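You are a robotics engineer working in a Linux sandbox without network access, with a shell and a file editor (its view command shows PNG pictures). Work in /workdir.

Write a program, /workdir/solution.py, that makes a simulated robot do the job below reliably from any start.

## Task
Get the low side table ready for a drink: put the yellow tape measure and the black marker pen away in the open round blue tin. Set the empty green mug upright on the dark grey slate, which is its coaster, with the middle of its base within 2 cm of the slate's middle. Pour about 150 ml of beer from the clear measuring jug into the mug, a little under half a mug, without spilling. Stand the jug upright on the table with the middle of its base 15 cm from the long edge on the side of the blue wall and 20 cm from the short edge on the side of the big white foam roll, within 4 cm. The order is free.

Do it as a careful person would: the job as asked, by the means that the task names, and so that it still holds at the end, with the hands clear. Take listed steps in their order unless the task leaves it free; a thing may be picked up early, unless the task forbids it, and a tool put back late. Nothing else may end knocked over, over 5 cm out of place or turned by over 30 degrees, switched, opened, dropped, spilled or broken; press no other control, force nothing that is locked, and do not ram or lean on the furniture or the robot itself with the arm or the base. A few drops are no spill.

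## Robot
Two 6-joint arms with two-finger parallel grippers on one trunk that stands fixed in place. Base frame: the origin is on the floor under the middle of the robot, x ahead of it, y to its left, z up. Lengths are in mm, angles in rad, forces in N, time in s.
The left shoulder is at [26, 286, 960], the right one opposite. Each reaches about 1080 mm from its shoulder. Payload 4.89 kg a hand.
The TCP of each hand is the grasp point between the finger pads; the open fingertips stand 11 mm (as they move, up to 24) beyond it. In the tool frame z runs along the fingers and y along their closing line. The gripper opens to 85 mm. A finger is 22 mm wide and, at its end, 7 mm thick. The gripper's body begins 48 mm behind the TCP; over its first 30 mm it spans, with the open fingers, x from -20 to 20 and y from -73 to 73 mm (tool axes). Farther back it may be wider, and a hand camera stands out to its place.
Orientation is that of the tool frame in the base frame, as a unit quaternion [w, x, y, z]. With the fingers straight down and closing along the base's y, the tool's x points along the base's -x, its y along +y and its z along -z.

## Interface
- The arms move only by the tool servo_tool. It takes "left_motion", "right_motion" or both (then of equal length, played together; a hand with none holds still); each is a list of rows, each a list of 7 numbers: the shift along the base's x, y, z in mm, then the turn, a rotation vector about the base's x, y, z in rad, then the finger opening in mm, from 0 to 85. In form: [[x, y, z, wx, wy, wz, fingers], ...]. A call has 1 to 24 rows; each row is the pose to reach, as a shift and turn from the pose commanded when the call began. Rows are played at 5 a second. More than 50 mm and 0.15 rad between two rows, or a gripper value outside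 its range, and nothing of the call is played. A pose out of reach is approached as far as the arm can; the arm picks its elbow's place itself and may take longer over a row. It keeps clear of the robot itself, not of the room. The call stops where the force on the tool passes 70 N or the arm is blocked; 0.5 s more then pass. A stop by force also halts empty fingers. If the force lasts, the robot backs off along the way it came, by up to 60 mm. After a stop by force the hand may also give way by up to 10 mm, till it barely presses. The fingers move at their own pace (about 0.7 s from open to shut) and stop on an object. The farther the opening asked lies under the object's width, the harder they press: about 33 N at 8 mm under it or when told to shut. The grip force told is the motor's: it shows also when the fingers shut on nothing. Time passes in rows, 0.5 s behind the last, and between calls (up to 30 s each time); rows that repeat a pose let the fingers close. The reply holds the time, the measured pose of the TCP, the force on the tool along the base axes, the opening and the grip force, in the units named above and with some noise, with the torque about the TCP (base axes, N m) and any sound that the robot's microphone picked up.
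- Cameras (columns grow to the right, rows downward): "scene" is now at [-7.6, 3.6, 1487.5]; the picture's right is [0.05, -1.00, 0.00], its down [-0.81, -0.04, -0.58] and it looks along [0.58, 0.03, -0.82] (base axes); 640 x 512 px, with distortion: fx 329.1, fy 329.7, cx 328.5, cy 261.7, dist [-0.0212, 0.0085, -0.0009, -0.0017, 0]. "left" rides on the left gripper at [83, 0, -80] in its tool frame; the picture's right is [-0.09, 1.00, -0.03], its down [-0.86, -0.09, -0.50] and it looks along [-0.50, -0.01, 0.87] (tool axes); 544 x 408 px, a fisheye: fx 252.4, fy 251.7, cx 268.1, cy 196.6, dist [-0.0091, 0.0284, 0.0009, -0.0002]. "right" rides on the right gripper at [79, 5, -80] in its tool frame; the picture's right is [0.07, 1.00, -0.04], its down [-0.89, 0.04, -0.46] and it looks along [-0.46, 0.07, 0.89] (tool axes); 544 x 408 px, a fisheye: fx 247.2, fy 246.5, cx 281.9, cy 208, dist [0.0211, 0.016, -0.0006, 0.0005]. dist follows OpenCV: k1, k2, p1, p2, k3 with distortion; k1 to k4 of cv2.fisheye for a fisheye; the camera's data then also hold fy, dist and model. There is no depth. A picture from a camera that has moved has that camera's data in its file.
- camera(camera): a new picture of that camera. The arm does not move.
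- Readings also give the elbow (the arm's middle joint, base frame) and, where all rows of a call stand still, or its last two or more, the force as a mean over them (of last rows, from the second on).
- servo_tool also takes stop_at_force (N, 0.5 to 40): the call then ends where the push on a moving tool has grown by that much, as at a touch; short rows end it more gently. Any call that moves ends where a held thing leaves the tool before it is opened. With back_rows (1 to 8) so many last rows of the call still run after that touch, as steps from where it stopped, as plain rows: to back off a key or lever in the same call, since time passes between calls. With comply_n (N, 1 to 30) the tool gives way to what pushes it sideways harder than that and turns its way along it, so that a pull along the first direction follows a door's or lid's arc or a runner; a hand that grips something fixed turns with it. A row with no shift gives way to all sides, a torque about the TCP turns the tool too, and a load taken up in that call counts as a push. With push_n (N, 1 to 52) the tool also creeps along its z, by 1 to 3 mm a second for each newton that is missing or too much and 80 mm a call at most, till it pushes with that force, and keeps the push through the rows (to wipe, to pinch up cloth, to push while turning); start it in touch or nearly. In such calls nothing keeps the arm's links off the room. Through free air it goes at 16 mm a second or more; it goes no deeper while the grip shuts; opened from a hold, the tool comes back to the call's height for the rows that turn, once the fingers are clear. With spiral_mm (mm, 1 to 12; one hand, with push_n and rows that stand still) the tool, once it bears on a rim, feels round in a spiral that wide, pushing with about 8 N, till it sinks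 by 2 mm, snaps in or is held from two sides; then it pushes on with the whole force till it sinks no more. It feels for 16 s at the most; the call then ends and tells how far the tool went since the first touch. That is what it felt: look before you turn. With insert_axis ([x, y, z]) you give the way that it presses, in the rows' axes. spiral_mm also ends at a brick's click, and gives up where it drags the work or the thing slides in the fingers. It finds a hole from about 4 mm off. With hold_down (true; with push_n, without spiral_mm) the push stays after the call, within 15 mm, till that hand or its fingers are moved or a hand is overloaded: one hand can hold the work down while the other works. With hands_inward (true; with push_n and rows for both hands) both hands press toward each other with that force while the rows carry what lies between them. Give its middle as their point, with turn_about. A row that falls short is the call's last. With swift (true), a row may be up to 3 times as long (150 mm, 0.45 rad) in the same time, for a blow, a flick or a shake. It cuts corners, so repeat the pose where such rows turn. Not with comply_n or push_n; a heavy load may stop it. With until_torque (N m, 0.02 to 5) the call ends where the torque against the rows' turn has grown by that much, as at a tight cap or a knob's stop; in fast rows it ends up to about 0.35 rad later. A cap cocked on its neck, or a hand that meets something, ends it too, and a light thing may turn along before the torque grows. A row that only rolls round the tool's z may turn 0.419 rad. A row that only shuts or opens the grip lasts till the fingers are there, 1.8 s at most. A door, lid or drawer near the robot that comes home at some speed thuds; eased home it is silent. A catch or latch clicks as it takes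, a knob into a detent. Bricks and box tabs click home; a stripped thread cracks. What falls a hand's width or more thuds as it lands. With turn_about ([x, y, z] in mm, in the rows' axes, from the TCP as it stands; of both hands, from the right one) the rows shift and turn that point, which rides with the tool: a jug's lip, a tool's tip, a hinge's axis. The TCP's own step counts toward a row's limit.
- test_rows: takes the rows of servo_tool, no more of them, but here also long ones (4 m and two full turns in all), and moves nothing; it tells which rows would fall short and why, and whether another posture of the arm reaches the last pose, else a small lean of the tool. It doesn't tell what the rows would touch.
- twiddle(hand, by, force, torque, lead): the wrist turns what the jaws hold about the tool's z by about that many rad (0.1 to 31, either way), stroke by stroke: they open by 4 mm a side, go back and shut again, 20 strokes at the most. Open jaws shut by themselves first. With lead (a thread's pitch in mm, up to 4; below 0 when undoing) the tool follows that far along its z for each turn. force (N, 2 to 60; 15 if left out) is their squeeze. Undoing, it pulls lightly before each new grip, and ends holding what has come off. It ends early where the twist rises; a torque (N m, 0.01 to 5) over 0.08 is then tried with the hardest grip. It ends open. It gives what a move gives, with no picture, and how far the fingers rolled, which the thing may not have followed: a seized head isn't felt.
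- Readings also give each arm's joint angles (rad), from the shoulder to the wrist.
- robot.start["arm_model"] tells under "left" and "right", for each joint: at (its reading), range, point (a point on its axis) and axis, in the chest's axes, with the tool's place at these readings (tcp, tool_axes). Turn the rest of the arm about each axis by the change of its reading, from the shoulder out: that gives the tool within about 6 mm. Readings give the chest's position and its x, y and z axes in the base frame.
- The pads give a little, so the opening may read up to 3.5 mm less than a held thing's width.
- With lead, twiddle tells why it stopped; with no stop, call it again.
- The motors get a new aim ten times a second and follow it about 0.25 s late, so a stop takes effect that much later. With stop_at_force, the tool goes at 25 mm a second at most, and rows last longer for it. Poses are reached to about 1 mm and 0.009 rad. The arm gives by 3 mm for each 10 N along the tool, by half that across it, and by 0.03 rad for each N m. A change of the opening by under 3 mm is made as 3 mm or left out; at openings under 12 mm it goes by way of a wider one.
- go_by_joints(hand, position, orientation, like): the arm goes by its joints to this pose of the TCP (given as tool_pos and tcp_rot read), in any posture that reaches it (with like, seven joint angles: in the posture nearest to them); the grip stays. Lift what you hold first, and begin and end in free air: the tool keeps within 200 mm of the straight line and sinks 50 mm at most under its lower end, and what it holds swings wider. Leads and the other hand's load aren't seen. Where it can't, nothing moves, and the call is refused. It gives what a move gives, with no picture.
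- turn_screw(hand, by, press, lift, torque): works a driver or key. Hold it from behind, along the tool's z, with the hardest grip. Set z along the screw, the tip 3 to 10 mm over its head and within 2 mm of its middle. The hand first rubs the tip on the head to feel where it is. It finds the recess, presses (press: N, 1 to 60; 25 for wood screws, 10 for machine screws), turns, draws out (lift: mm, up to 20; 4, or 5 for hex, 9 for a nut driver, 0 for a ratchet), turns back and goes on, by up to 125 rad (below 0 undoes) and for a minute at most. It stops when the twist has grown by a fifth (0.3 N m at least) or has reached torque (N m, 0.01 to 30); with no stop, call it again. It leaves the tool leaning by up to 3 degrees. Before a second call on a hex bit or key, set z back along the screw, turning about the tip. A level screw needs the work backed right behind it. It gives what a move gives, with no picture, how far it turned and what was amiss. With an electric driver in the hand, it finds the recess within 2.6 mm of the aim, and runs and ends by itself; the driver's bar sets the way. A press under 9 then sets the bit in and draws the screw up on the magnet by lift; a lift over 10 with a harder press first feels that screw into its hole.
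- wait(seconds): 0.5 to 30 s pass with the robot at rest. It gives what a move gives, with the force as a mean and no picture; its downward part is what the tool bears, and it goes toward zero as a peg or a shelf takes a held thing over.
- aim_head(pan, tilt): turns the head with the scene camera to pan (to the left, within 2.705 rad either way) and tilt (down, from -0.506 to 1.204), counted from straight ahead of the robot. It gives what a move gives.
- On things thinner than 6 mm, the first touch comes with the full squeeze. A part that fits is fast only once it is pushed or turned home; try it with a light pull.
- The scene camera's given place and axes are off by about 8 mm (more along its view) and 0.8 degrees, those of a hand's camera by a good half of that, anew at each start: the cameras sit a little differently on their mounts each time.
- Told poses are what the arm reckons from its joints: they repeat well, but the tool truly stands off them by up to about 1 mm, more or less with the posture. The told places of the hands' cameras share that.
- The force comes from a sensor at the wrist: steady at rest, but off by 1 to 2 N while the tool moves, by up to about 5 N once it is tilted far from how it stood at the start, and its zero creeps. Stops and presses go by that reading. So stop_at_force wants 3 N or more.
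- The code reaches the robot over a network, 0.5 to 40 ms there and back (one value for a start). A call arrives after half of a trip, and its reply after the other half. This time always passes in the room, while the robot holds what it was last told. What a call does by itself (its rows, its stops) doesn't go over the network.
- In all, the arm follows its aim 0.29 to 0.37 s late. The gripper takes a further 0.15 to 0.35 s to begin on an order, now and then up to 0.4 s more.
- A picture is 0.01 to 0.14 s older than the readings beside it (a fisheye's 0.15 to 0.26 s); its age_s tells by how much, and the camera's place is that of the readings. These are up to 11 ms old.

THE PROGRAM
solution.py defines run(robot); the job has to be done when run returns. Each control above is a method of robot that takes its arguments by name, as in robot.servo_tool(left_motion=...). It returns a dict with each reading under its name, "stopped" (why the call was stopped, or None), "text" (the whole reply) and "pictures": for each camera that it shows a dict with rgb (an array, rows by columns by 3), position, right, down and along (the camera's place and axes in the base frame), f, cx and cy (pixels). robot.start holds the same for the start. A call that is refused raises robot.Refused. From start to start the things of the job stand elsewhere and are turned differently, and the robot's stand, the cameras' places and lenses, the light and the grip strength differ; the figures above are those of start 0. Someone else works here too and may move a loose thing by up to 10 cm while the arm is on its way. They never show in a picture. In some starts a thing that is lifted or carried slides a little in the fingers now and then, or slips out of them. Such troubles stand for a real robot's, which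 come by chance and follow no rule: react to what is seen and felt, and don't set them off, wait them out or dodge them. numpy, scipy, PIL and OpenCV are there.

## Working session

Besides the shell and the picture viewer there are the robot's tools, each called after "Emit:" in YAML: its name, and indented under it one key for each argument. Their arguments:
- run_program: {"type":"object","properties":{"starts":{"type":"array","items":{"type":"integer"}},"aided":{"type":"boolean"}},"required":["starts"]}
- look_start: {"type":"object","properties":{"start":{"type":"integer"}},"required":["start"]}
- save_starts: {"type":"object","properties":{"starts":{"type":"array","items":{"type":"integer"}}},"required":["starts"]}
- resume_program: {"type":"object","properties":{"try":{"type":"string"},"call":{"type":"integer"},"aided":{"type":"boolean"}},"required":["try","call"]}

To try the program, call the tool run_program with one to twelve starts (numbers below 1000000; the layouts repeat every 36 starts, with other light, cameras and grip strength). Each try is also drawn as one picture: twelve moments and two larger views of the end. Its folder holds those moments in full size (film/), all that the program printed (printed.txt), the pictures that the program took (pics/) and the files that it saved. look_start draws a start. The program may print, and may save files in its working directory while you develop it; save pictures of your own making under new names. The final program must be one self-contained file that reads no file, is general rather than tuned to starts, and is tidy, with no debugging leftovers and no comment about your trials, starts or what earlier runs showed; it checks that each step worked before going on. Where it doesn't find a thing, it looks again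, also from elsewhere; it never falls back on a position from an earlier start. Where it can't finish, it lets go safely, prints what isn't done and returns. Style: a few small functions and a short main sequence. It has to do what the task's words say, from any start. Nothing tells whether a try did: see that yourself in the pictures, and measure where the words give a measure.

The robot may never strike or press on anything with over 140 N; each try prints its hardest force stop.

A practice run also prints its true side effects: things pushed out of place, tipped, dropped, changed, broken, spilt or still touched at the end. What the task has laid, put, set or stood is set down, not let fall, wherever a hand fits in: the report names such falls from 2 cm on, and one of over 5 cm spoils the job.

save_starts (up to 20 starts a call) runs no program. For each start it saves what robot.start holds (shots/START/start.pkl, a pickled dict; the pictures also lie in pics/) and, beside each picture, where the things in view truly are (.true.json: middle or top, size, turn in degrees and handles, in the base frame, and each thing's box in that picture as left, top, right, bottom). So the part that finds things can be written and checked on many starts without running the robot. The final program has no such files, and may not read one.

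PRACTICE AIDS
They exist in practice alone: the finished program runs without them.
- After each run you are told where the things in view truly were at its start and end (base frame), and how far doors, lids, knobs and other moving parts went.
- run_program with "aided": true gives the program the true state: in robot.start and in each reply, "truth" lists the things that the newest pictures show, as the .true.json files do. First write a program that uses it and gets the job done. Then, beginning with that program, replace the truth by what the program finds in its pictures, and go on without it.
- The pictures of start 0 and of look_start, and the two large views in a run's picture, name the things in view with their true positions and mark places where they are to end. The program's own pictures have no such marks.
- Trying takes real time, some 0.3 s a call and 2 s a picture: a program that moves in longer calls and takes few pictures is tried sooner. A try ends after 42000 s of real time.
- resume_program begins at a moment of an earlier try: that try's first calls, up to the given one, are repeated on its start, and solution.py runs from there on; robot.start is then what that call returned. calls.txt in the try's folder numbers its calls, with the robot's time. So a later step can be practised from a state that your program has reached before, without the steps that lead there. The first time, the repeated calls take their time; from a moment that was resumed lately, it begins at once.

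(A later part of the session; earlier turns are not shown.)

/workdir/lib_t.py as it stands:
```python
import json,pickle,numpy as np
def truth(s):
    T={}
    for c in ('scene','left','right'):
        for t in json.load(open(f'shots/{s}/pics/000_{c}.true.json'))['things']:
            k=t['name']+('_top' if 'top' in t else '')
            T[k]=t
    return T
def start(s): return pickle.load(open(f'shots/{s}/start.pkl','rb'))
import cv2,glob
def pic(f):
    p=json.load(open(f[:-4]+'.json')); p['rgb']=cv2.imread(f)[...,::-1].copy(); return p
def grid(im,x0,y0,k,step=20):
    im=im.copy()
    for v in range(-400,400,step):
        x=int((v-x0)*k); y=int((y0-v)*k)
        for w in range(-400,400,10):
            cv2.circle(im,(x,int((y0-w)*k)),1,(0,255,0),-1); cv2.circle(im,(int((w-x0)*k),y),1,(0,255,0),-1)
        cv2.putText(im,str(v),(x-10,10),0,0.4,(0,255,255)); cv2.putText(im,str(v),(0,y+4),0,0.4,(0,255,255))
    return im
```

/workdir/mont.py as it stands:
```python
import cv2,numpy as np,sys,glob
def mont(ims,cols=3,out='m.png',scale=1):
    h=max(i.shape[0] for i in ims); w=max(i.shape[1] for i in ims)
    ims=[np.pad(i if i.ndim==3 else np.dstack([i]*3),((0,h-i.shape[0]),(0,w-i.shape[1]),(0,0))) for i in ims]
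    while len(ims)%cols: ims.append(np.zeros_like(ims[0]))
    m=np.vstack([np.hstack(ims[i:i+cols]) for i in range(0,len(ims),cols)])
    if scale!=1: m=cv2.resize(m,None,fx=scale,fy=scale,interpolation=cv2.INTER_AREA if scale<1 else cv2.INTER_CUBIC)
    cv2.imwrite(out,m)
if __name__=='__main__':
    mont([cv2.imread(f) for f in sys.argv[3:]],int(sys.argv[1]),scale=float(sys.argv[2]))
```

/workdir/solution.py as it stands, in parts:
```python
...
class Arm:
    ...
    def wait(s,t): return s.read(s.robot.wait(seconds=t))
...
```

View /workdir/m.png

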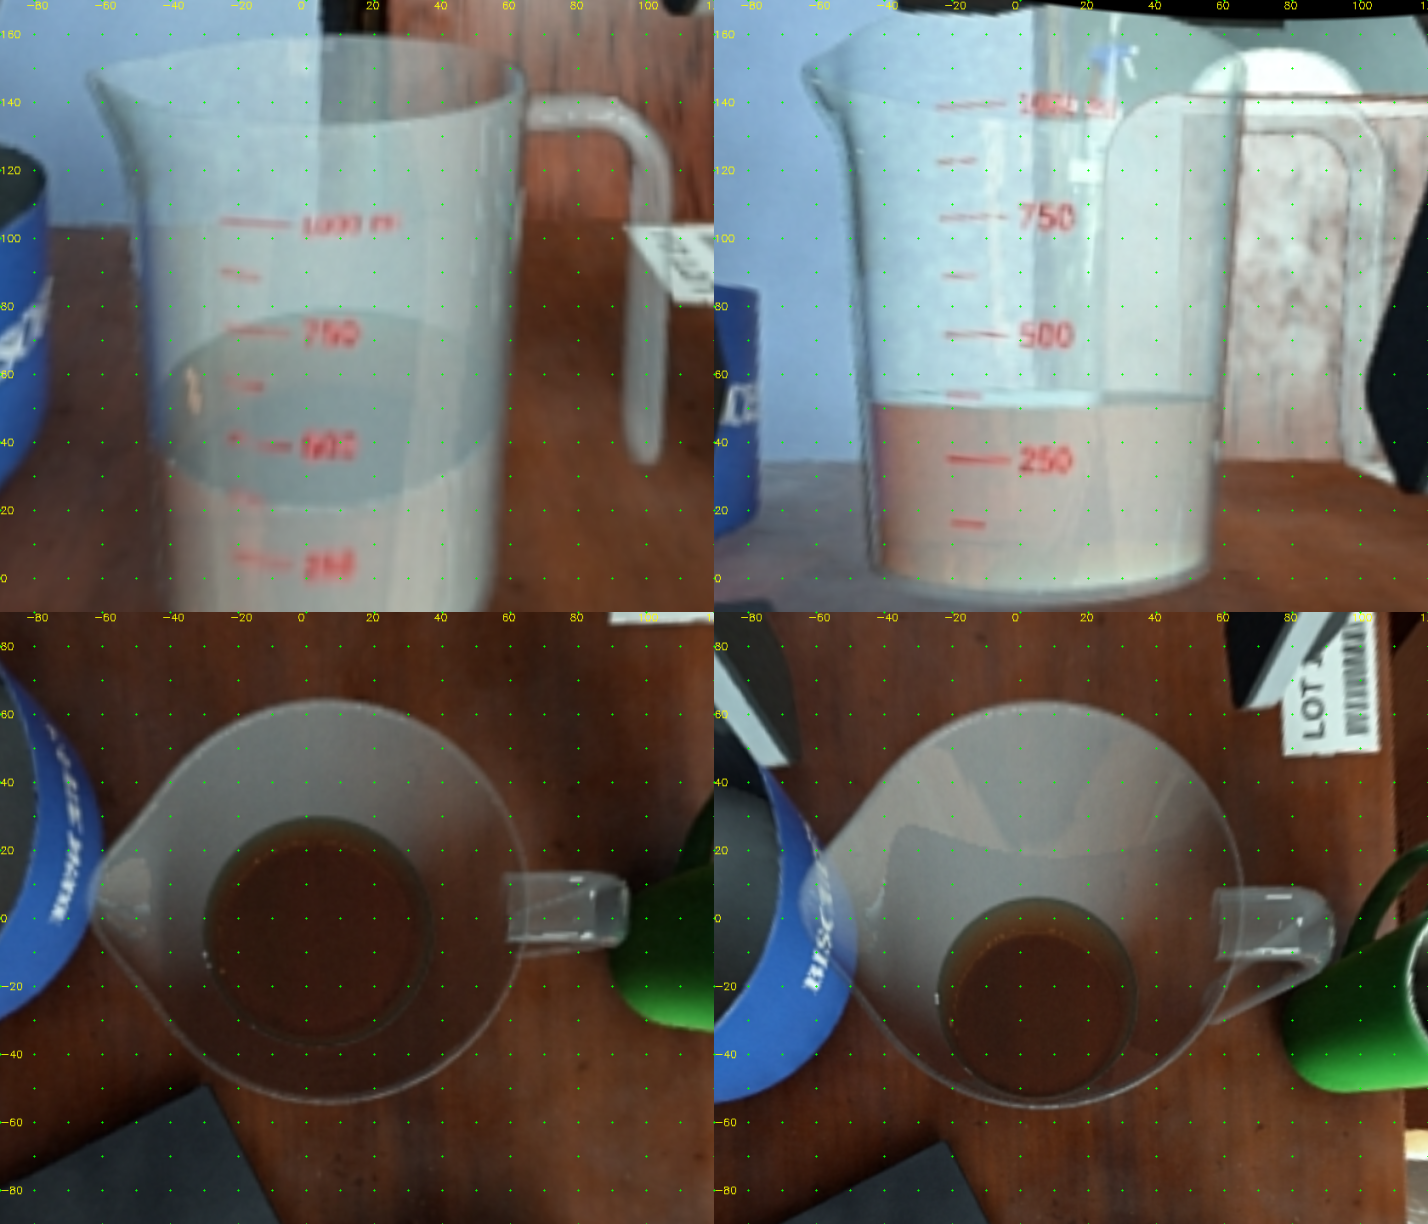

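```bash
cd /workdir && mkdir -p parts && cat > parts/geo.py <<'E'
import itertools

import cv2
import numpy as np
from scipy.optimize import least_squares, minimize
from scipy.spatial.transform import Rotation

inv, norm, rad = np.linalg.inv, np.linalg.norm, np.radians


class Trouble(Exception):
    """A step did not work."""


# ---------------------------------------------------------------- geometry

def shift(x=0.0, y=0.0, z=0.0):
    pose = np.eye(4)
    pose[:3, 3] = x, y, z
    return pose


def turn(x=0.0, y=0.0, z=0.0):
    pose = np.eye(4)
    pose[:3, :3] = cv2.Rodrigues(np.array([x, y, z], float))[0]
    return pose


def rotvec(pose):
    return Rotation.from_matrix(pose[:3, :3]).as_rotvec()


def spot(pose):
    return pose[:3, 3]


def heading(pose):
    return np.arctan2(pose[1, 0], pose[0, 0])


def stand(point, yaw=0.0):
    return shift(*point) @ turn(z=yaw)


def apply(pose, points):
    return np.asarray(points, float) @ pose[:3, :3].T + pose[:3, 3]


def apart(a, b):
    """Level distance between two poses."""
    return norm(spot(a)[:2] - spot(b)[:2])


def ring(radius, z, count=48):
    a = np.linspace(0, 2 * np.pi, count, endpoint=False)
    return np.c_[radius * np.cos(a), radius * np.sin(a), np.full(count, z)]


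def line(a, b, pace=1.0, long_way=False):
    """Eased poses from a to b, turning about the vertical the short or the long way round."""
    quat = Rotation.from_matrix((b @ inv(a))[:3, :3]).as_quat(canonical=True)
    twist = 2 * np.arctan2(quat[2], quat[3])
    swing = rotvec(turn(z=-twist) @ b @ inv(a))
    twist -= long_way * np.copysign(2 * np.pi, twist)
    way = spot(b) - spot(a)
    count = int(max(norm(way) / 30, (abs(twist) + norm(swing)) / 0.088) / pace) + 1
    parts = (1 - np.cos(np.pi * np.arange(1, count + 1) / count)) / 2
    return [stand(spot(a) + t * way, t * twist) @ turn(*t * swing) @ shift(*-spot(a)) @ a for t in parts]

E
cat > parts/arm.py <<'E'

# ---------------------------------------------------------------- arms

def hold(point, yaw=0.0, lean=0.0):
    """Tool pose with the fingers down and closing across yaw; a lean tips them toward yaw."""
    return stand(point, yaw) @ turn(y=np.pi - lean)


class Chain:
    """The joints of one arm."""

    def __init__(self, start, hand):
        model, axes, chest = start["arm_model"][hand], np.array(start["chest axes"]), start["chest position"]
        self.used = np.ptp(model["range"], axis=1) > 0
        self.zero, self.range = np.array(model["at"])[self.used], np.array(model["range"])[self.used]
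        self.points = np.array(model["point"])[self.used] @ axes + chest
        self.axes = np.array(model["axis"])[self.used] @ axes
        self.tool = shift(*np.array(model["tcp"]) @ axes + chest)
        self.tool[:3, :3] = (np.array(model["tool_axes"]) @ axes).T

    def forward(self, angles):
        pose, points, axes = np.eye(4), [], []
        for point, axis, angle in zip(self.points, self.axes, angles - self.zero):
            points.append(apply(pose, point))
            axes.append(pose[:3, :3] @ axis)
            pose = pose @ shift(*point) @ turn(*axis * angle) @ shift(*-point)
        return pose @ self.tool, np.array(points), np.array(axes)

    def solve(self, goal, angles):
        """Joint angles near the given ones that reach goal and the joints' places, or None."""
        for _ in range(12):
            tool, points, axes = self.forward(angles)
            error = np.r_[(spot(goal) - spot(tool)) / 300, rotvec(goal @ inv(tool))]
            if norm(error) < 0.004:
                roomy = (np.abs(angles - self.range.mean(1)) < np.ptp(self.range, axis=1) / 2 - 0.06).all()
                return (angles, points) if roomy and angles[2] > 0.3 and abs(np.sin(angles[4])) > 0.35 else None
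            jacobian = np.r_[np.cross(axes, spot(tool) - points).T / 300, axes.T]
            angles = angles + jacobian.T @ np.linalg.solve(jacobian @ jacobian.T + 1e-3 * np.eye(6), error)
        return None


class Arm:
    def __init__(self, robot, hand):
        self.robot, self.hand, self.side = robot, hand, 1 if hand == "left" else -1
        self.chain = Chain(robot.start, hand)
        self.opening = 85.0
        self.table = None
        self.read(robot.start)

    def read(self, reply):
        self.reply = reply
        self.pose = shift(*reply[self.hand + "_tool_pos"])
        self.pose[:3, :3] = Rotation.from_quat(np.roll(reply[self.hand + "_tcp_rot"], -1)).as_matrix()
        self.width = reply[self.hand + "_gripper_width"]
        self.angles = np.array(reply[self.hand + "_joint angles"])[self.chain.used]
        return reply

    def keeps_clear(self, joints):
        """Low joints have to stay over the table or close beside it, since furniture stands around it."""
        if self.table is None:
            return True
        x, y, z = apply(inv(self.table), joints[3:]).T
        return bool(((z > 560) | (x < -400) | ((np.abs(y) < 490) & (x < 290))).all())

    def follow(self, poses, angles):
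        for pose in poses:
            solved = self.chain.solve(pose, angles)
            if solved is None or not self.keeps_clear(solved[1]):
                return None
            angles = solved[0]
        return angles

    def route(self, stops, grip=np.eye(4), pace=1.0, begin=None):
        """Tool poses that lead what is held at grip through the stops, and the last joint angles, or None."""
        here, angles = begin or (self.pose, self.angles)
        poses = [here]
        for stop in stops:
            for long_way in (False, True):
                leg = [pose @ grip for pose in line(poses[-1] @ inv(grip), stop, pace, long_way)]
                reached = self.follow(leg, angles)
                if reached is not None:
                    break
            else:
                return None
            poses, angles = poses + leg, reached
        return poses[1:], angles

    def can(self, stops, grip=np.eye(4)):
        first = self.route([stops[0] @ grip], pace=4)
        return bool(first and self.route(stops[1:], grip, 4, (first[0][-1], first[1])))

    def play(self, poses, **options):
        """Plays tool poses; returns why they were stopped, or None."""
        for i in range(0, len(poses), 24):
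            rows = [[*spot(pose) - spot(self.pose), *rotvec(pose @ inv(self.pose)), self.opening] for pose in poses[i:i + 24]]
            reply = self.read(self.robot.servo_tool(**{self.hand + "_motion": np.array(rows).tolist()}, **options))
            if reply["stopped"]:
                return reply["stopped"]
        return None

    def move(self, *stops, grip=np.eye(4), pace=1.0, **options):
        route = self.route(stops, grip, pace)
        if route is None:
            raise Trouble("the %s arm cannot get there" % self.hand)
        stopped = self.play(route[0], **options)
        if stopped and not options:
            raise Trouble(stopped)
        return stopped

    def fingers(self, opening):
        self.opening = float(opening)
        self.play([self.pose] * 3)

    def weigh(self, seconds=1.0):
        return -self.read(self.robot.wait(seconds=seconds))[self.hand + "_mean force"][2]

E
cat > e2.py <<'E'
def tdict(r): return {t['name']+('_top' if 'top' in t else ''):t for t in r['truth']}
def say(a,m): print(m,'t',a.reply['time'],spot(a.pose),'w',a.width,a.reply[a.hand+'_grasp_force'],'F',a.reply.get(a.hand+'_mean force'),a.reply[a.hand+'_wrist_torque'])
def tpose(T,n,z):
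    t=T[n]; yaw=rad(t['yaw']); P=stand([*t.get('centre',t.get('top'))[:2],z],yaw)
    return P@shift(x={'mug':-19,'measuring jug':-16.5}.get(n,0))
def snap(a,n=None):
    T=tdict(a.robot.camera(camera=a.hand))
    if n and n in T: print('   ',n,T[n]['centre'],T[n]['yaw'],T[n]['tilt'])
    return T
def up(h,p): return shift(z=h)@p
def transfer(a,src,dsts,grips,opening,lift,name,rel):
    for g,d in itertools.product(grips,dsts):
        if a.can([up(110,src),src,up(lift,src),up(lift,d),d,up(110,d)],g): break
    else: raise Trouble('no plan '+name)
    a.opening=opening
    top=up(110,src)@g
    a.move(up(max(0,spot(a.table)[2]+230-spot(top)[2]),top),top); w0=a.weigh(); snap(a)
    a.move(up(35,src)@g); print(a.move(src@g,stop_at_force=6)); a.fingers(0); a.weigh(); say(a,'grip '+name); snap(a,name)
    a.move(up(lift,src),grip=g,pace=.4); print('weight',a.weigh()-w0); snap(a,name)
    a.move(up(lift,d),up(12,d),grip=g,pace=.7); a.weigh(); snap(a,name)
    print(a.move(up(-10,d),grip=g,pace=.1,stop_at_force=4)); print('set at',spot(a.pose@inv(g))-spot(d))
    a.fingers(rel); a.move(up(spot(a.table)[2]+230-spot(a.pose)[2],a.pose)); a.weigh(.5); return snap(a,name)
def run(robot):
    T=tdict(robot.start); z=T['low side table_top']['top'][2]
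    R=Arm(robot,'right'); L=Arm(robot,'left'); tb=R.table=L.table=tpose(T,'low side table_top',z)
    L.move(hold([430,320,850]))
    tin=tpose(T,'biscuit tin',z); pen=tpose(T,'marker pen',z)@turn(z=np.pi/2)
    transfer(R,pen,[stand(spot(tin)+[-20,0,1],rad(y)) for y in (90,-90)],[hold([0,0,26.5],y) for y in (0,np.pi)],45,115,'marker pen',26)
    R.move(hold([430,-300,850]))
    transfer(L,tpose(T,'tape measure',z),[stand(spot(tin)+[30,15,1],rad(y)) for y in (90,-90)],[hold([0,0,62],y,rad(l)) for l in (0,15,-15) for y in (0,np.pi)],62,110,'tape measure',52)
    L.move(hold([430,320,850]))
    slate=tpose(T,'slate_top',z+9)
    transfer(R,tpose(T,'mug',z),[stand(spot(slate),rad(30))],[turn(z=rad(90))@hold([37,0,90],rad(y)) for y in (-90,90)],36,30,'mug',30)
    jug=tpose(T,'measuring jug',z); stage=tb@stand([20,-190,0],rad(-145))
    T=transfer(R,jug,[stage],[turn(z=rad(a))@shift(59,0,138)@turn(y=rad(4.3))@hold([0,0,0],rad(y)) for a in (-90,90) for y in (-90,90)],40,20,'measuring jug',36)
    jug=tpose(T,'measuring jug',z)
    g=hold([95,0,122],0,rad(-45))
    R.opening=60; R.move(up(80,jug@g@shift(z=-60)),jug@g@shift(z=-60)); R.weigh(); snap(R)
    print(R.move(jug@g,stop_at_force=6)); w0=R.weigh(3); snap(R); R.fingers(0); R.weigh(); say(R,'handle'); snap(R,'measuring jug')
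    R.move(up(25,jug),grip=g,pace=.2); print('weight',R.weigh(3)-w0); say(R,'lifted'); snap(R,'measuring jug')
    for i in range(3): print('weight',R.weigh(5)-w0)
    snap(R,'measuring jug')
    for i in range(4):
        R.move(up(50,jug)@turn(y=rad(-10-5*i)),up(25,jug),grip=g,pace=.4); print('weight',R.weigh(2)-w0,R.weigh(2)-w0)
    snap(R,'measuring jug'); say(R,'end'); print((R.pose).tolist())
E
cat parts/geo.py parts/arm.py e2.py > solution.py
```

```text
(no output)
```

Emit:
run_program:
  starts: [2]
  aided: true

```text
start 2: the program crashed; ended at 3 s after 1 calls; force stops 0; side effects: none; picture: runs/004_start2/film.png
truly, at the start (base frame, mm): tape measure middle [547.0, 100.0, 482.0], turned 52.0 degrees; biscuit tin middle [853.0, 8.0, 487.0], turned -5.0 degrees; marker pen middle [595.0, -248.0, 453.0], turned -5.0 degrees; mug middle [771.0, -379.0, 492.0], turned -5.0 degrees; slate top [631.0, -70.0, 454.0], turned 110.0 degrees; measuring jug middle [780.0, -207.0, 517.0], turned -97.0 degrees; low side table top [778.0, -56.0, 445.0], turned -5.0 degrees; tape measure lock middle [520.0, 64.0, 485.0], slid to 0.1 (shut 0.0, open 8.0); torch button middle [605.0, 226.0, 482.0], slid to -0.0 (shut 0.0, open 2.0); plastic strip coil middle [738.0, 167.0, 481.0], turned 2.0 degrees; measuring tape middle [538.0, 89.0, 451.0], slid to -0.0 (shut 0.0, open 204.0); slate middle [631.0, -70.0, 449.0], turned 110.0 degrees; orange torch middle [600.0, 222.0, 465.0], turned 37.0 degrees; marker cap middle [593.0, -297.0, 454.0], turned -5.0 degrees
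truly, at the end (base frame, mm): tape measure middle [547.0, 100.0, 482.0], turned 52.0 degrees; biscuit tin middle [853.0, 8.0, 487.0], turned -5.0 degrees; marker pen middle [595.0, -248.0, 453.0], turned -5.0 degrees; mug middle [771.0, -379.0, 492.0], turned -5.0 degrees; slate top [631.0, -70.0, 454.0], turned 110.0 degrees; measuring jug middle [780.0, -207.0, 517.0], turned -97.0 degrees; low side table top [778.0, -56.0, 445.0], turned -5.0 degrees; torch button middle [605.0, 226.0, 482.0], slid to -0.0 (shut 0.0, open 2.0); marker cap middle [593.0, -297.0, 454.0], turned -5.0 degrees; orange torch middle [600.0, 222.0, 465.0], turned 37.0 degrees; dark cabinet left door middle [849.0, 480.0, 832.0], turned to 0.0 degrees (shut 0.0, open 100.0)
truly, parts that move: tape measure lock slides from 0 (shut) to 8 (open) mm: 0.1 at the start, 0.1 to 0.1 on the way, 0.1 at the end; torch button slides from 0 (shut) to 2 (open) mm: -0 at the start, -0 to -0 on the way, -0 at the end; measuring tape slides from 0 (shut) to 204 (open) mm: -0 at the start, -0 to -0 on the way, -0 at the end; dark cabinet left door turns from 0 (shut) to 100 (open) degrees: 0 at the start, 0 to 0 on the way, 0 at the end
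Traceback (most recent call last):
  File "solution.py", line 213, in run
    transfer(R,pen,[stand(spot(tin)+[-20,0,1],rad(y)) for y in (90,-90)],[hold([0,0,26.5],y) for y in (0,np.pi)],45,115,'marker pen',26)
    ~~~~~~~~^^^^^^^^^^^^^^^^^^^^^^^^^^^^^^^^^^^^^^^^^^^^^^^^^^^^^^^^^^^^^^^^^^^^^^^^^^^^^^^^^^^^^^^^^^^^^^^^^^^^^^^^^^^^^^^^^^^^^^^^^^^^
  File "solution.py", line 199, in transfer
    else: raise Trouble('no plan '+name)
          ^^^^^^^^^^^^^^^^^^^^^^^^^^^^^^
<run_path>.Trouble: no plan marker pen
```

```bash
cd /workdir && python3 - <<'E'
s=open('e2.py').read()
s=s.replace("    L.move(hold([430,320,850]))\n    tin=","    R.move(hold([430,-300,850]))\n    tin=")
s=s.replace("transfer(R,pen,[stand(spot(tin)+[-20,0,1],rad(y)) for y in (90,-90)]","transfer(L,pen,[stand(spot(tin)+[-15,-15,1],rad(y)) for y in (-30,150)]").replace("26)\n    R.move(hold([430,-300,850]))","26)")
s=s.replace("[stand(spot(tin)+[30,15,1],rad(y)) for y in (90,-90)]","[stand(spot(tin)+[5,35,1],rad(y)) for y in (-30,150)]")
open('e2.py','w').write(s)
E
cat > mock.py <<'E'
import sys,numpy as np,runpy
from lib_t import *
from scipy.spatial.transform import Rotation
class Mock:
    Refused=RuntimeError
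    def __init__(s,n,M):
        s.M=M; s.start=start(n); s.start['truth']=list(truth(n).values()); s.r=dict(s.start); s.a={h:M['Arm'](s,h) for h in ('left','right')}; s.calls=0
        for h in s.a: s.r[h+'_mean force']=[0,0,0]
    def servo_tool(s,**k):
        s.calls+=1
        for h,a in s.a.items():
            if h+'_motion' in k:
                rows=np.array(k[h+'_motion']); d=np.diff(np.r_[np.zeros((1,7)),rows],axis=0)
                assert np.linalg.norm(d[:,:3],axis=1).max()<50
                Rs=Rotation.from_rotvec(np.r_[np.zeros((1,3)),rows[:,3:6]]); assert (Rs[1:]*Rs[:-1].inv()).magnitude().max()<0.15
                p0=a.pose.copy()
                for r in rows:
                    a.pose=s.M['turn'](*r[3:6])@p0; a.pose[:3,3]=p0[:3,3]+r[:3]; a.angles=a.chain.solve(a.pose,a.angles)[0]
                s.r[h+'_tool_pos']=list(a.pose[:3,3]); s.r[h+'_tcp_rot']=np.roll(Rotation.from_matrix(a.pose[:3,:3]).as_quat(),1); s.r[h+'_joint angles']=np.insert(a.angles,2,0)
        return dict(s.r)
    def wait(s,**k): return dict(s.r)
    camera=aim_head=wait
if __name__=='__main__':
    M=runpy.run_path('solution.py'); m=Mock(int(sys.argv[1]),M); M['run'](m); print('ok',m.calls)
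E
cat parts/geo.py parts/arm.py e2.py > solution.py; time python3 mock.py 2 | tail -3
```

```text
Traceback (most recent call last):
  File "/workdir/mock.py", line 24, in <module>
    M=runpy.run_path('solution.py'); m=Mock(int(sys.argv[1]),M); M['run'](m); print('ok',m.calls)
                                                                 ~~~~~~~~^^^
  File "solution.py", line 213, in run
    transfer(L,pen,[stand(spot(tin)+[-15,-15,1],rad(y)) for y in (-30,150)],[hold([0,0,26.5],y) for y in (0,np.pi)],45,115,'marker pen',26)
    ~~~~~~~~^^^^^^^^^^^^^^^^^^^^^^^^^^^^^^^^^^^^^^^^^^^^^^^^^^^^^^^^^^^^^^^^^^^^^^^^^^^^^^^^^^^^^^^^^^^^^^^^^^^^^^^^^^^^^^^^^^^^^^^^^^^^^^^
  File "solution.py", line 199, in transfer
    else: raise Trouble('no plan '+name)
          ^^^^^^^^^^^^^^^^^^^^^^^^^^^^^^
<run_path>.Trouble: no plan marker pen

real	0m0.364s
user	0m0.534s
sys	0m0.034s
```

```bash
cd /workdir && cat > t.py <<'E'
import runpy,time; from mock import *
M=runpy.run_path('solution.py'); globals().update(M); m=Mock(2,M); L=m.a['left']
print(L.chain.forward(L.angles)[0].round(1),L.pose.round(1))
for z in (470,520,580,650,720,800):
    o=[]
    for lean in (0,15,30):
        r=600
        while L.route([hold([60+r*np.cos(-.5),420+r*np.sin(-.5),z],-.5,rad(lean))],pace=4): r+=10
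        o.append(r-10)
    print(z,o)
t=time.time(); L.route([hold([800,100,500],-.5)],pace=4); print(time.time()-t)
E
python3 t.py
```

```text
[[ -1.   -0.    0.  619.2]
 [ -0.    1.   -0.   56.5]
 [ -0.   -0.   -1.  848.9]
 [  0.    0.    0.    1. ]] [[ -1.    0.    0.  618.6]
 [  0.    1.    0.   56.4]
 [  0.    0.   -1.  848.8]
 [  0.    0.    0.    1. ]]
470 [870, 920, 950]
520 [890, 940, 970]
580 [900, 950, 990]
650 [910, 970, 1010]
720 [910, 970, 1020]
800 [910, 970, 1020]
0.0024564266204833984
```

```bash
cd /workdir && python3 - <<'E'
s=open('e2.py').read()
s=s.replace("for y in (-30,150)],[hold([0,0,26.5],y) for y in (0,np.pi)]","for y in (-55,125)],[hold([0,0,28],y,rad(-18)) for y in (0,np.pi)]").replace("[-15,-15,1]","[-18,-12,1]")
s=s.replace("[5,35,1],rad(y)) for y in (-30,150)]","[25,25,1],rad(y)) for y in (-55,125)]")
open('e2.py','w').write(s)
E
cat parts/geo.py parts/arm.py e2.py > solution.py; time python3 mock.py 2 | tail -3
```

```text
None
set at [ 0.00000000e+00 -2.84217094e-14 -1.00000000e+01]
    measuring jug [780.0, -207.0, 517.0] -97.0 0Traceback (most recent call last):
  File "/workdir/mock.py", line 24, in <module>
    M=runpy.run_path('solution.py'); m=Mock(int(sys.argv[1]),M); M['run'](m); print('ok',m.calls)
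                                                                 ~~~~~~~~^^^
  File "solution.py", line 222, in run
    R.opening=60; R.move(up(80,jug@g@shift(z=-60)),jug@g@shift(z=-60)); R.weigh(); snap(R)
                  ~~~~~~^^^^^^^^^^^^^^^^^^^^^^^^^^^^^^^^^^^^^^^^^^^^^^
  File "solution.py", line 173, in move
    raise Trouble("the %s arm cannot get there" % self.hand)
<run_path>.Trouble: the right arm cannot get there

real	0m0.683s
user	0m0.887s
sys	0m0.000s
```

Emit:
run_program:
  starts: [2]
  aided: true

```text
start 2: the program ran to its end; ended at 206 s after 111 calls; force stops 0; side effects: jug is still touched; picture: runs/005_start2/film.png
truly, at the start (base frame, mm): tape measure middle [547.0, 100.0, 482.0], turned 52.0 degrees; biscuit tin middle [853.0, 8.0, 487.0], turned -5.0 degrees; marker pen middle [595.0, -248.0, 453.0], turned -5.0 degrees; mug middle [771.0, -379.0, 492.0], turned -5.0 degrees; slate top [631.0, -70.0, 454.0], turned 110.0 degrees; measuring jug middle [780.0, -207.0, 517.0], turned -97.0 degrees; low side table top [778.0, -56.0, 445.0], turned -5.0 degrees; tape measure lock middle [520.0, 64.0, 485.0], slid to 0.1 (shut 0.0, open 8.0); torch button middle [605.0, 226.0, 482.0], slid to -0.0 (shut 0.0, open 2.0); plastic strip coil middle [738.0, 167.0, 481.0], turned 2.0 degrees; measuring tape middle [538.0, 89.0, 451.0], slid to -0.0 (shut 0.0, open 204.0); slate middle [631.0, -70.0, 449.0], turned 110.0 degrees; orange torch middle [600.0, 222.0, 465.0], turned 37.0 degrees; marker cap middle [593.0, -297.0, 454.0], turned -5.0 degrees
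truly, at the end (base frame, mm): tape measure middle [879.0, 33.0, 486.0], turned -55.0 degrees; biscuit tin middle [853.0, 8.0, 487.0], turned -5.0 degrees; marker pen middle [836.0, -5.0, 457.0], turned 32.0 degrees; mug middle [829.0, -329.0, 492.0], turned -4.0 degrees; slate top [631.0, -70.0, 454.0], turned 110.0 degrees; measuring jug middle [817.0, -194.0, 528.0], turned -132.0 degrees; low side table top [778.0, -56.0, 445.0], turned -5.0 degrees; marker cap middle [864.0, -45.0, 458.0], turned 32.0 degrees; slate middle [631.0, -70.0, 449.0], turned 110.0 degrees; lot sticker middle [969.0, -396.0, 445.0], turned -5.0 degrees; tape measure lock middle [853.0, 69.0, 489.0], slid to 0.1 (shut 0.0, open 8.0); tool case lid middle [727.0, -294.0, 217.0], turned to -0.0 degrees (shut 0.0, open 105.0); torch button middle [605.0, 226.0, 482.0], slid to -0.0 (shut 0.0, open 2.0); plastic strip coil middle [738.0, 167.0, 481.0], turned 2.0 degrees; orange torch middle [600.0, 222.0, 465.0], turned 37.0 degrees; dark cabinet left door middle [849.0, 480.0, 832.0], turned to 0.0 degrees (shut 0.0, open 100.0)
truly, parts that move: tape measure lock slides from 0 (shut) to 8 (open) mm: 0.1 at the start, 0.1 to 0.1 on the way, 0.1 at the end; torch button slides from 0 (shut) to 2 (open) mm: -0 at the start, -0 to -0 on the way, -0 at the end; measuring tape slides from 0 (shut) to 204 (open) mm: -0 at the start, -0 to -0 on the way, -0 at the end; tool case lid turns from 0 (shut) to 105 (open) degrees: -0 at the start, -0 to -0 on the way, -0 at the end; dark cabinet left door turns from 0 (shut) to 100 (open) degrees: 0 at the start, 0 to 0 on the way, 0 at the end; kitchen spray trigger turns from 0 (shut) to 19 (open) degrees: -0 at the start, -0 to -0 on the way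, -0 at the end
r pen [595.0, -248.0, 453.0] -9.0 89
weight 1.35
    marker pen [595.0, -248.0, 569.0] -11.0 89
    marker pen [835.0, -5.0, 466.0] 31.0 89
stopped in row 6 (left hand): the force on the tool changed by as much as was asked; the commanded pose now lies on the row's line, as far along as the tool got
set at [ 0.27694338 -0.65617215  2.60006584]
    marker pen [836.0, -5.0, 457.0] 32.0 89
None
grip tape measure t 47.4 [547.   99.7 507.6] w 38.0 40.8 F [-0.56, -0.48, 0.33] [0.01, 0.03, 0.02]
    tape measure [547.0, 100.0, 482.0] 52.0 0
weight 4.0
    tape measure [547.0, 100.0, 591.0] 53.0 0
    tape measure [879.0, 33.0, 494.0] -55.0 0
stopped in row 5 (left hand): the force on the tool changed by as much as was asked; the commanded pose now lies on the row's line, as far along as the tool got
set at [ 0.76072494 -0.16520799  3.80065291]
    tape measure [879.0, 33.0, 486.0] -55.0 0
None
grip mug t 83.8 [ 754.7 -340.2  534.9] w 0.0 33.2 F [0.08, 0.47, 0.26] [-0.09, 0.05, 0.0]
    mug [829.0, -329.0, 492.0] -4.0 0
weight 1.1300000000000001
    mug [829.0, -329.0, 492.0] -4.0 0
    mug [829.0, -329.0, 492.0] -4.0 0
None
set at [-0.86210402  0.19890193 -9.43734554]
    mug [829.0, -329.0, 492.0] -4.0 0
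None
grip measuring jug t 110.1 [ 723.3 -184.   582.3] w 0.0 32.6 F [-0.23, 0.77, 0.16] [-0.1, -0.03, -0.01]
    measuring jug [823.0, -188.0, 517.0] -132.0 0
weight 0.30000000000000004
    measuring jug [823.0, -188.0, 517.0] -132.0 0
    measuring jug [823.0, -188.0, 517.0] -132.0 0
None
set at [ 0.6470209  -0.58922372 -9.44089444]
    measuring jug [823.0, -188.0, 517.0] -132.0 0
None
handle t 146.5 [ 770.  -247.1  566.7] w 21.7 39.9 F [0.8, 4.06, -2.06] [-0.13, 0.12, -0.25]
    measuring jug [822.0, -188.0, 518.0] -132.0 0
weight 4.85
lifted t 151.9 [ 770.7 -246.5  592.3] w 21.7 41.1 F [1.49, 4.33, -6.95] [-0.42, 0.3, -0.21]
    measuring jug [817.0, -195.0, 528.0] -132.0 11
weight 4.74
weight 4.65
weight 4.539999999999999
    measuring jug [817.0, -195.0, 528.0] -132.0 11
weight -1.6300000000000001 -1.6700000000000002
weight -5.27 -5.21
weight -6.109999999999999 -6.03
weight -2.95 -2.96
    measuring jug [817.0, -194.0, 528.0] -132.0 11
end t 206.3 [ 771.1 -245.8  591.6] w 21.7 40.5 F [-0.08, 2.51, 0.86] [-0.12, 0.07, -0.15]
[[0.47010804585970967, 0.7486370453524474, 0.46748368906724785, 771.1], [0.5333857604381467, -0.6629757584671276, 0.525321591262683, -245.8], [0.7032055572731104, 0.002391236269151109, -0.7109825779928225, 591.6], [0.0, 0.0, 0.0, 1.0]]
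```

```bash
cd /workdir; cat runs/005_start2/printed.txt | cut -c1-200; ls runs/005_start2/pics/*.png | xargs -n1 basename | tr '\n' ' '
```

```text
None
grip marker pen t 16.8 [ 594.7 -247.6  472.6] w 15.2 40.4 F [0.48, 0.51, 0.25] [-0.04, 0.02, -0.04]
    marker pen [595.0, -248.0, 453.0] -9.0 89
weight 1.35
    marker pen [595.0, -248.0, 569.0] -11.0 89
    marker pen [835.0, -5.0, 466.0] 31.0 89
stopped in row 6 (left hand): the force on the tool changed by as much as was asked; the commanded pose now lies on the row's line, as far along as the tool got
set at [ 0.27694338 -0.65617215  2.60006584]
    marker pen [836.0, -5.0, 457.0] 32.0 89
None
grip tape measure t 47.4 [547.   99.7 507.6] w 38.0 40.8 F [-0.56, -0.48, 0.33] [0.01, 0.03, 0.02]
    tape measure [547.0, 100.0, 482.0] 52.0 0
weight 4.0
    tape measure [547.0, 100.0, 591.0] 53.0 0
    tape measure [879.0, 33.0, 494.0] -55.0 0
stopped in row 5 (left hand): the force on the tool changed by as much as was asked; the commanded pose now lies on the row's line, as far along as the tool got
set at [ 0.76072494 -0.16520799  3.80065291]
    tape measure [879.0, 33.0, 486.0] -55.0 0
None
grip mug t 83.8 [ 754.7 -340.2  534.9] w 0.0 33.2 F [0.08, 0.47, 0.26] [-0.09, 0.05, 0.0]
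    mug [829.0, -329.0, 492.0] -4.0 0
weight 1.1300000000000001
    mug [829.0, -329.0, 492.0] -4.0 0
    mug [829.0, -329.0, 492.0] -4.0 0
None
set at [-0.86210402  0.19890193 -9.43734554]
    mug [829.0, -329.0, 492.0] -4.0 0
None
grip measuring jug t 110.1 [ 723.3 -184.   582.3] w 0.0 32.6 F [-0.23, 0.77, 0.16] [-0.1, -0.03, -0.01]
    measuring jug [823.0, -188.0, 517.0] -132.0 0
weight 0.30000000000000004
    measuring jug [823.0, -188.0, 517.0] -132.0 0
    measuring jug [823.0, -188.0, 517.0] -132.0 0
None
set at [ 0.6470209  -0.58922372 -9.44089444]
    measuring jug [823.0, -188.0, 517.0] -132.0 0
None
handle t 146.5 [ 770.  -247.1  566.7] w 21.7 39.9 F [0.8, 4.06, -2.06] [-0.13, 0.12, -0.25]
    measuring jug [822.0, -188.0, 518.0] -132.0 0
weight 4.85
lifted t 151.9 [ 770.7 -246.5  592.3] w 21.7 41.1 F [1.49, 4.33, -6.95] [-0.42, 0.3, -0.21]
    measuring jug [817.0, -195.0, 528.0] -132.0 11
weight 4.74
weight 4.65
weight 4.539999999999999
    measuring jug [817.0, -195.0, 528.0] -132.0 11
weight -1.6300000000000001 -1.6700000000000002
weight -5.27 -5.21
weight -6.109999999999999 -6.03
weight -2.95 -2.96
    measuring jug [817.0, -194.0, 528.0] -132.0 11
end t 206.3 [ 771.1 -245.8  591.6] w 21.7 40.5 F [-0.08, 2.51, 0.86] [-0.12, 0.07, -0.15]
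[[0.47010804585970967, 0.7486370453524474, 0.46748368906724785, 771.1], [0.5333857604381467, -0.6629757584671276, 0.525321591262683, -245.8], [0.7032055572731104, 0.002391236269151109, -0.710982577992
000_left.png 000_right.png 000_scene.png 006_left.png 012_left.png 016_left.png 020_left.png 026_left.png 030_left.png 036_left.png 040_left.png 045_left.png 051_left.png 057_right.png 063_right.png 066_right.png 070_right.png 076_right.png 080_right.png 086_right.png 089_right.png 093_right.png 099_right.png 104_right.png 108_right.png 111_right.png 115_right.png 120_right.png 138_right.png 
```

```bash
cd /workdir/runs/005_start2/pics && python3 /workdir/mont.py 4 0.8 020_left.png 051_left.png 057_right.png 063_right.png 080_right.png 086_right.png 104_right.png 108_right.png 111_right.png 115_right.png 138_right.png 036_left.png && mv m.png /workdir/
```

```text
(no output)
```

View /workdir/m.png

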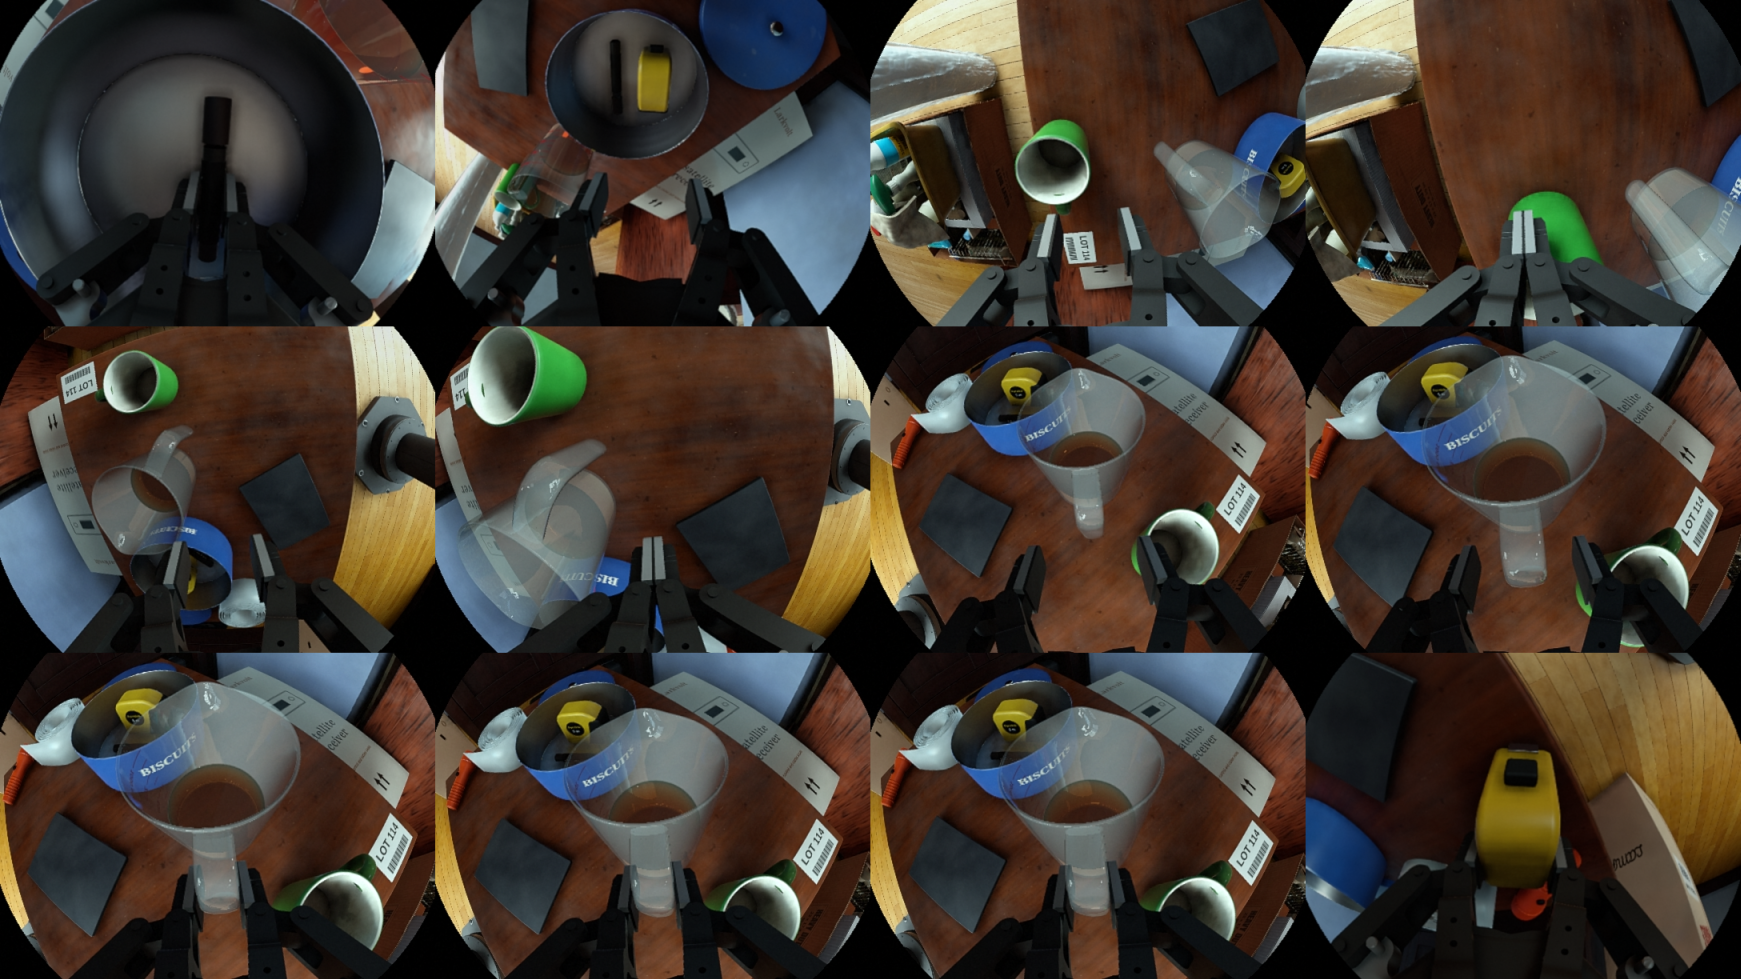

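View /workdir/runs/005_start2/film.png

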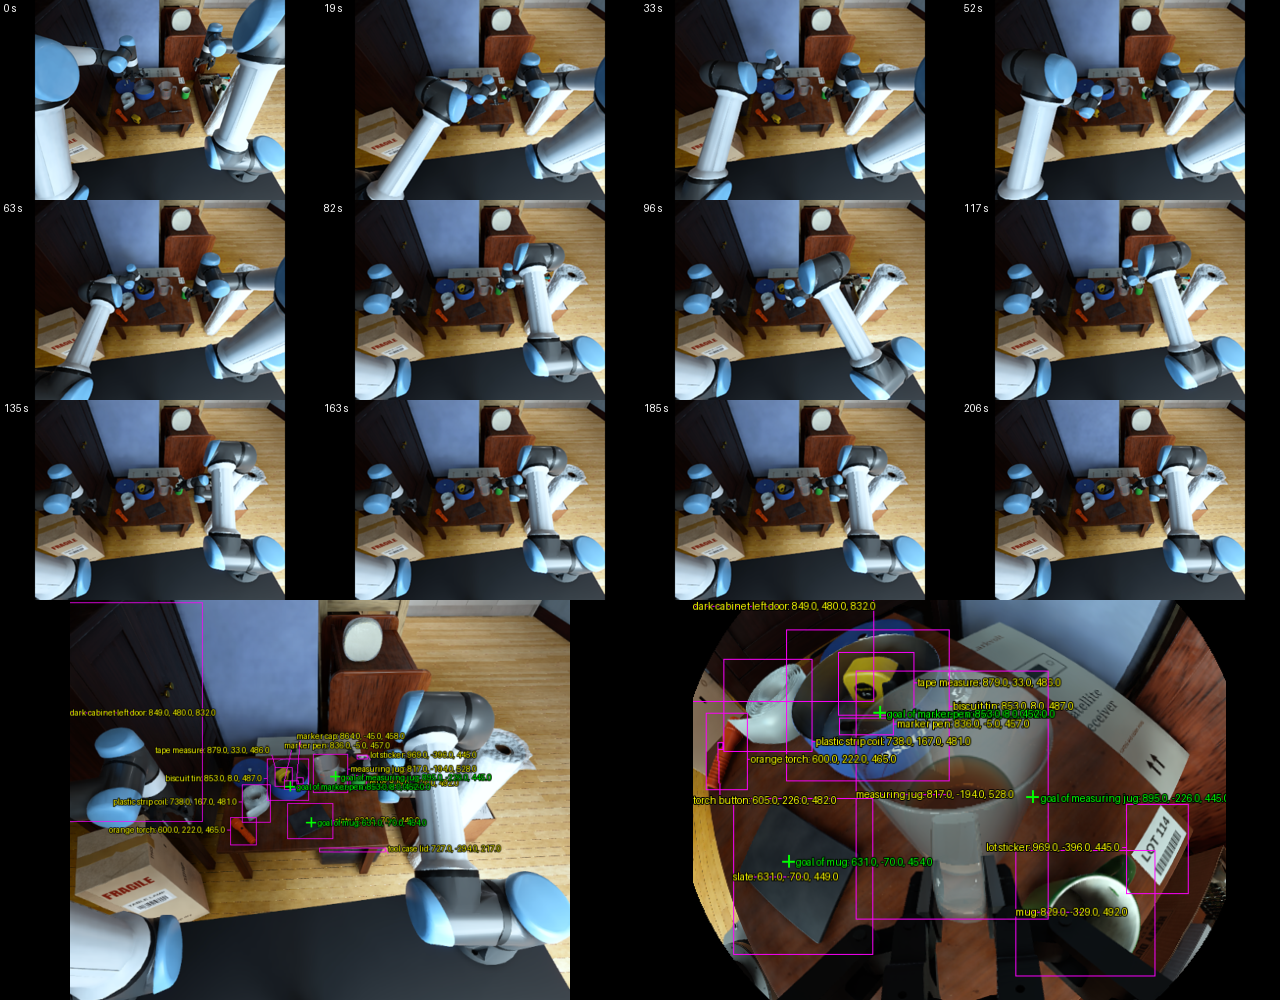

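```bash
cd /workdir && python3 - <<'E'
s=open('e2.py').read()
s=s[:s.index('def run')]
s=s.replace("w0=a.weigh(); snap(a)\n","w0=a.weigh(); src=tpose(snap(a,name),name,spot(src)[2])\n")
open('ex.py','w').write(s)
E
cat > e3.py <<'E'
def run(robot):
    T=tdict(robot.start); z=T['low side table_top']['top'][2]
    R=Arm(robot,'right'); L=Arm(robot,'left'); tb=R.table=L.table=tpose(T,'low side table_top',z)
    L.move(hold([430,320,850]))
    slate=tpose(T,'slate_top',z+9); J='measuring jug'
    transfer(R,tpose(T,'mug',z),[stand(spot(slate),rad(10))],[turn(z=rad(90))@hold([37,0,90],rad(y)) for y in (-90,90)],36,30,'mug',30)
    jug=tpose(T,J,z); stage=tb@stand([40,-170,0],rad(-75))
    T=transfer(R,jug,[stage],[turn(z=rad(a))@shift(59,0,138)@turn(y=rad(4.3))@hold([0,0,0],rad(y)) for a in (-90,90) for y in (-90,90)],40,30,J,36)
    jug=tpose(T,J,z)
    g=hold([97,0,95],rad(90),rad(50))@shift(z=-6)
    R.opening=34; R.move(up(120,jug@shift(y=-80)@g),jug@shift(y=-80)@g); R.weigh(); snap(R)
    print(R.move(jug@g,stop_at_force=6)); w0=R.weigh(3); say(R,'open'); snap(R); R.fingers(0); R.weigh(); say(R,'handle'); snap(R,J)
    R.move(up(50,jug),grip=g,pace=.2); print('weight',R.weigh(3)-w0); say(R,'lifted'); snap(R,J)
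    for i in range(3): print('weight',R.weigh(5)-w0)
    snap(R,J)
    for i in range(4):
        R.move(up(90,jug)@turn(y=rad(-20-7*i)),up(50,jug),grip=g,pace=.6); print('weight',R.weigh(2)-w0,R.weigh(2)-w0)
    snap(R,J); say(R,'end'); print(spot(R.pose@inv(g)@shift(16.5,0,72.5)))
E
cat parts/geo.py parts/arm.py ex.py e3.py > solution.py; python3 mock.py 3 | tail -1
```

```text
ok 29
```

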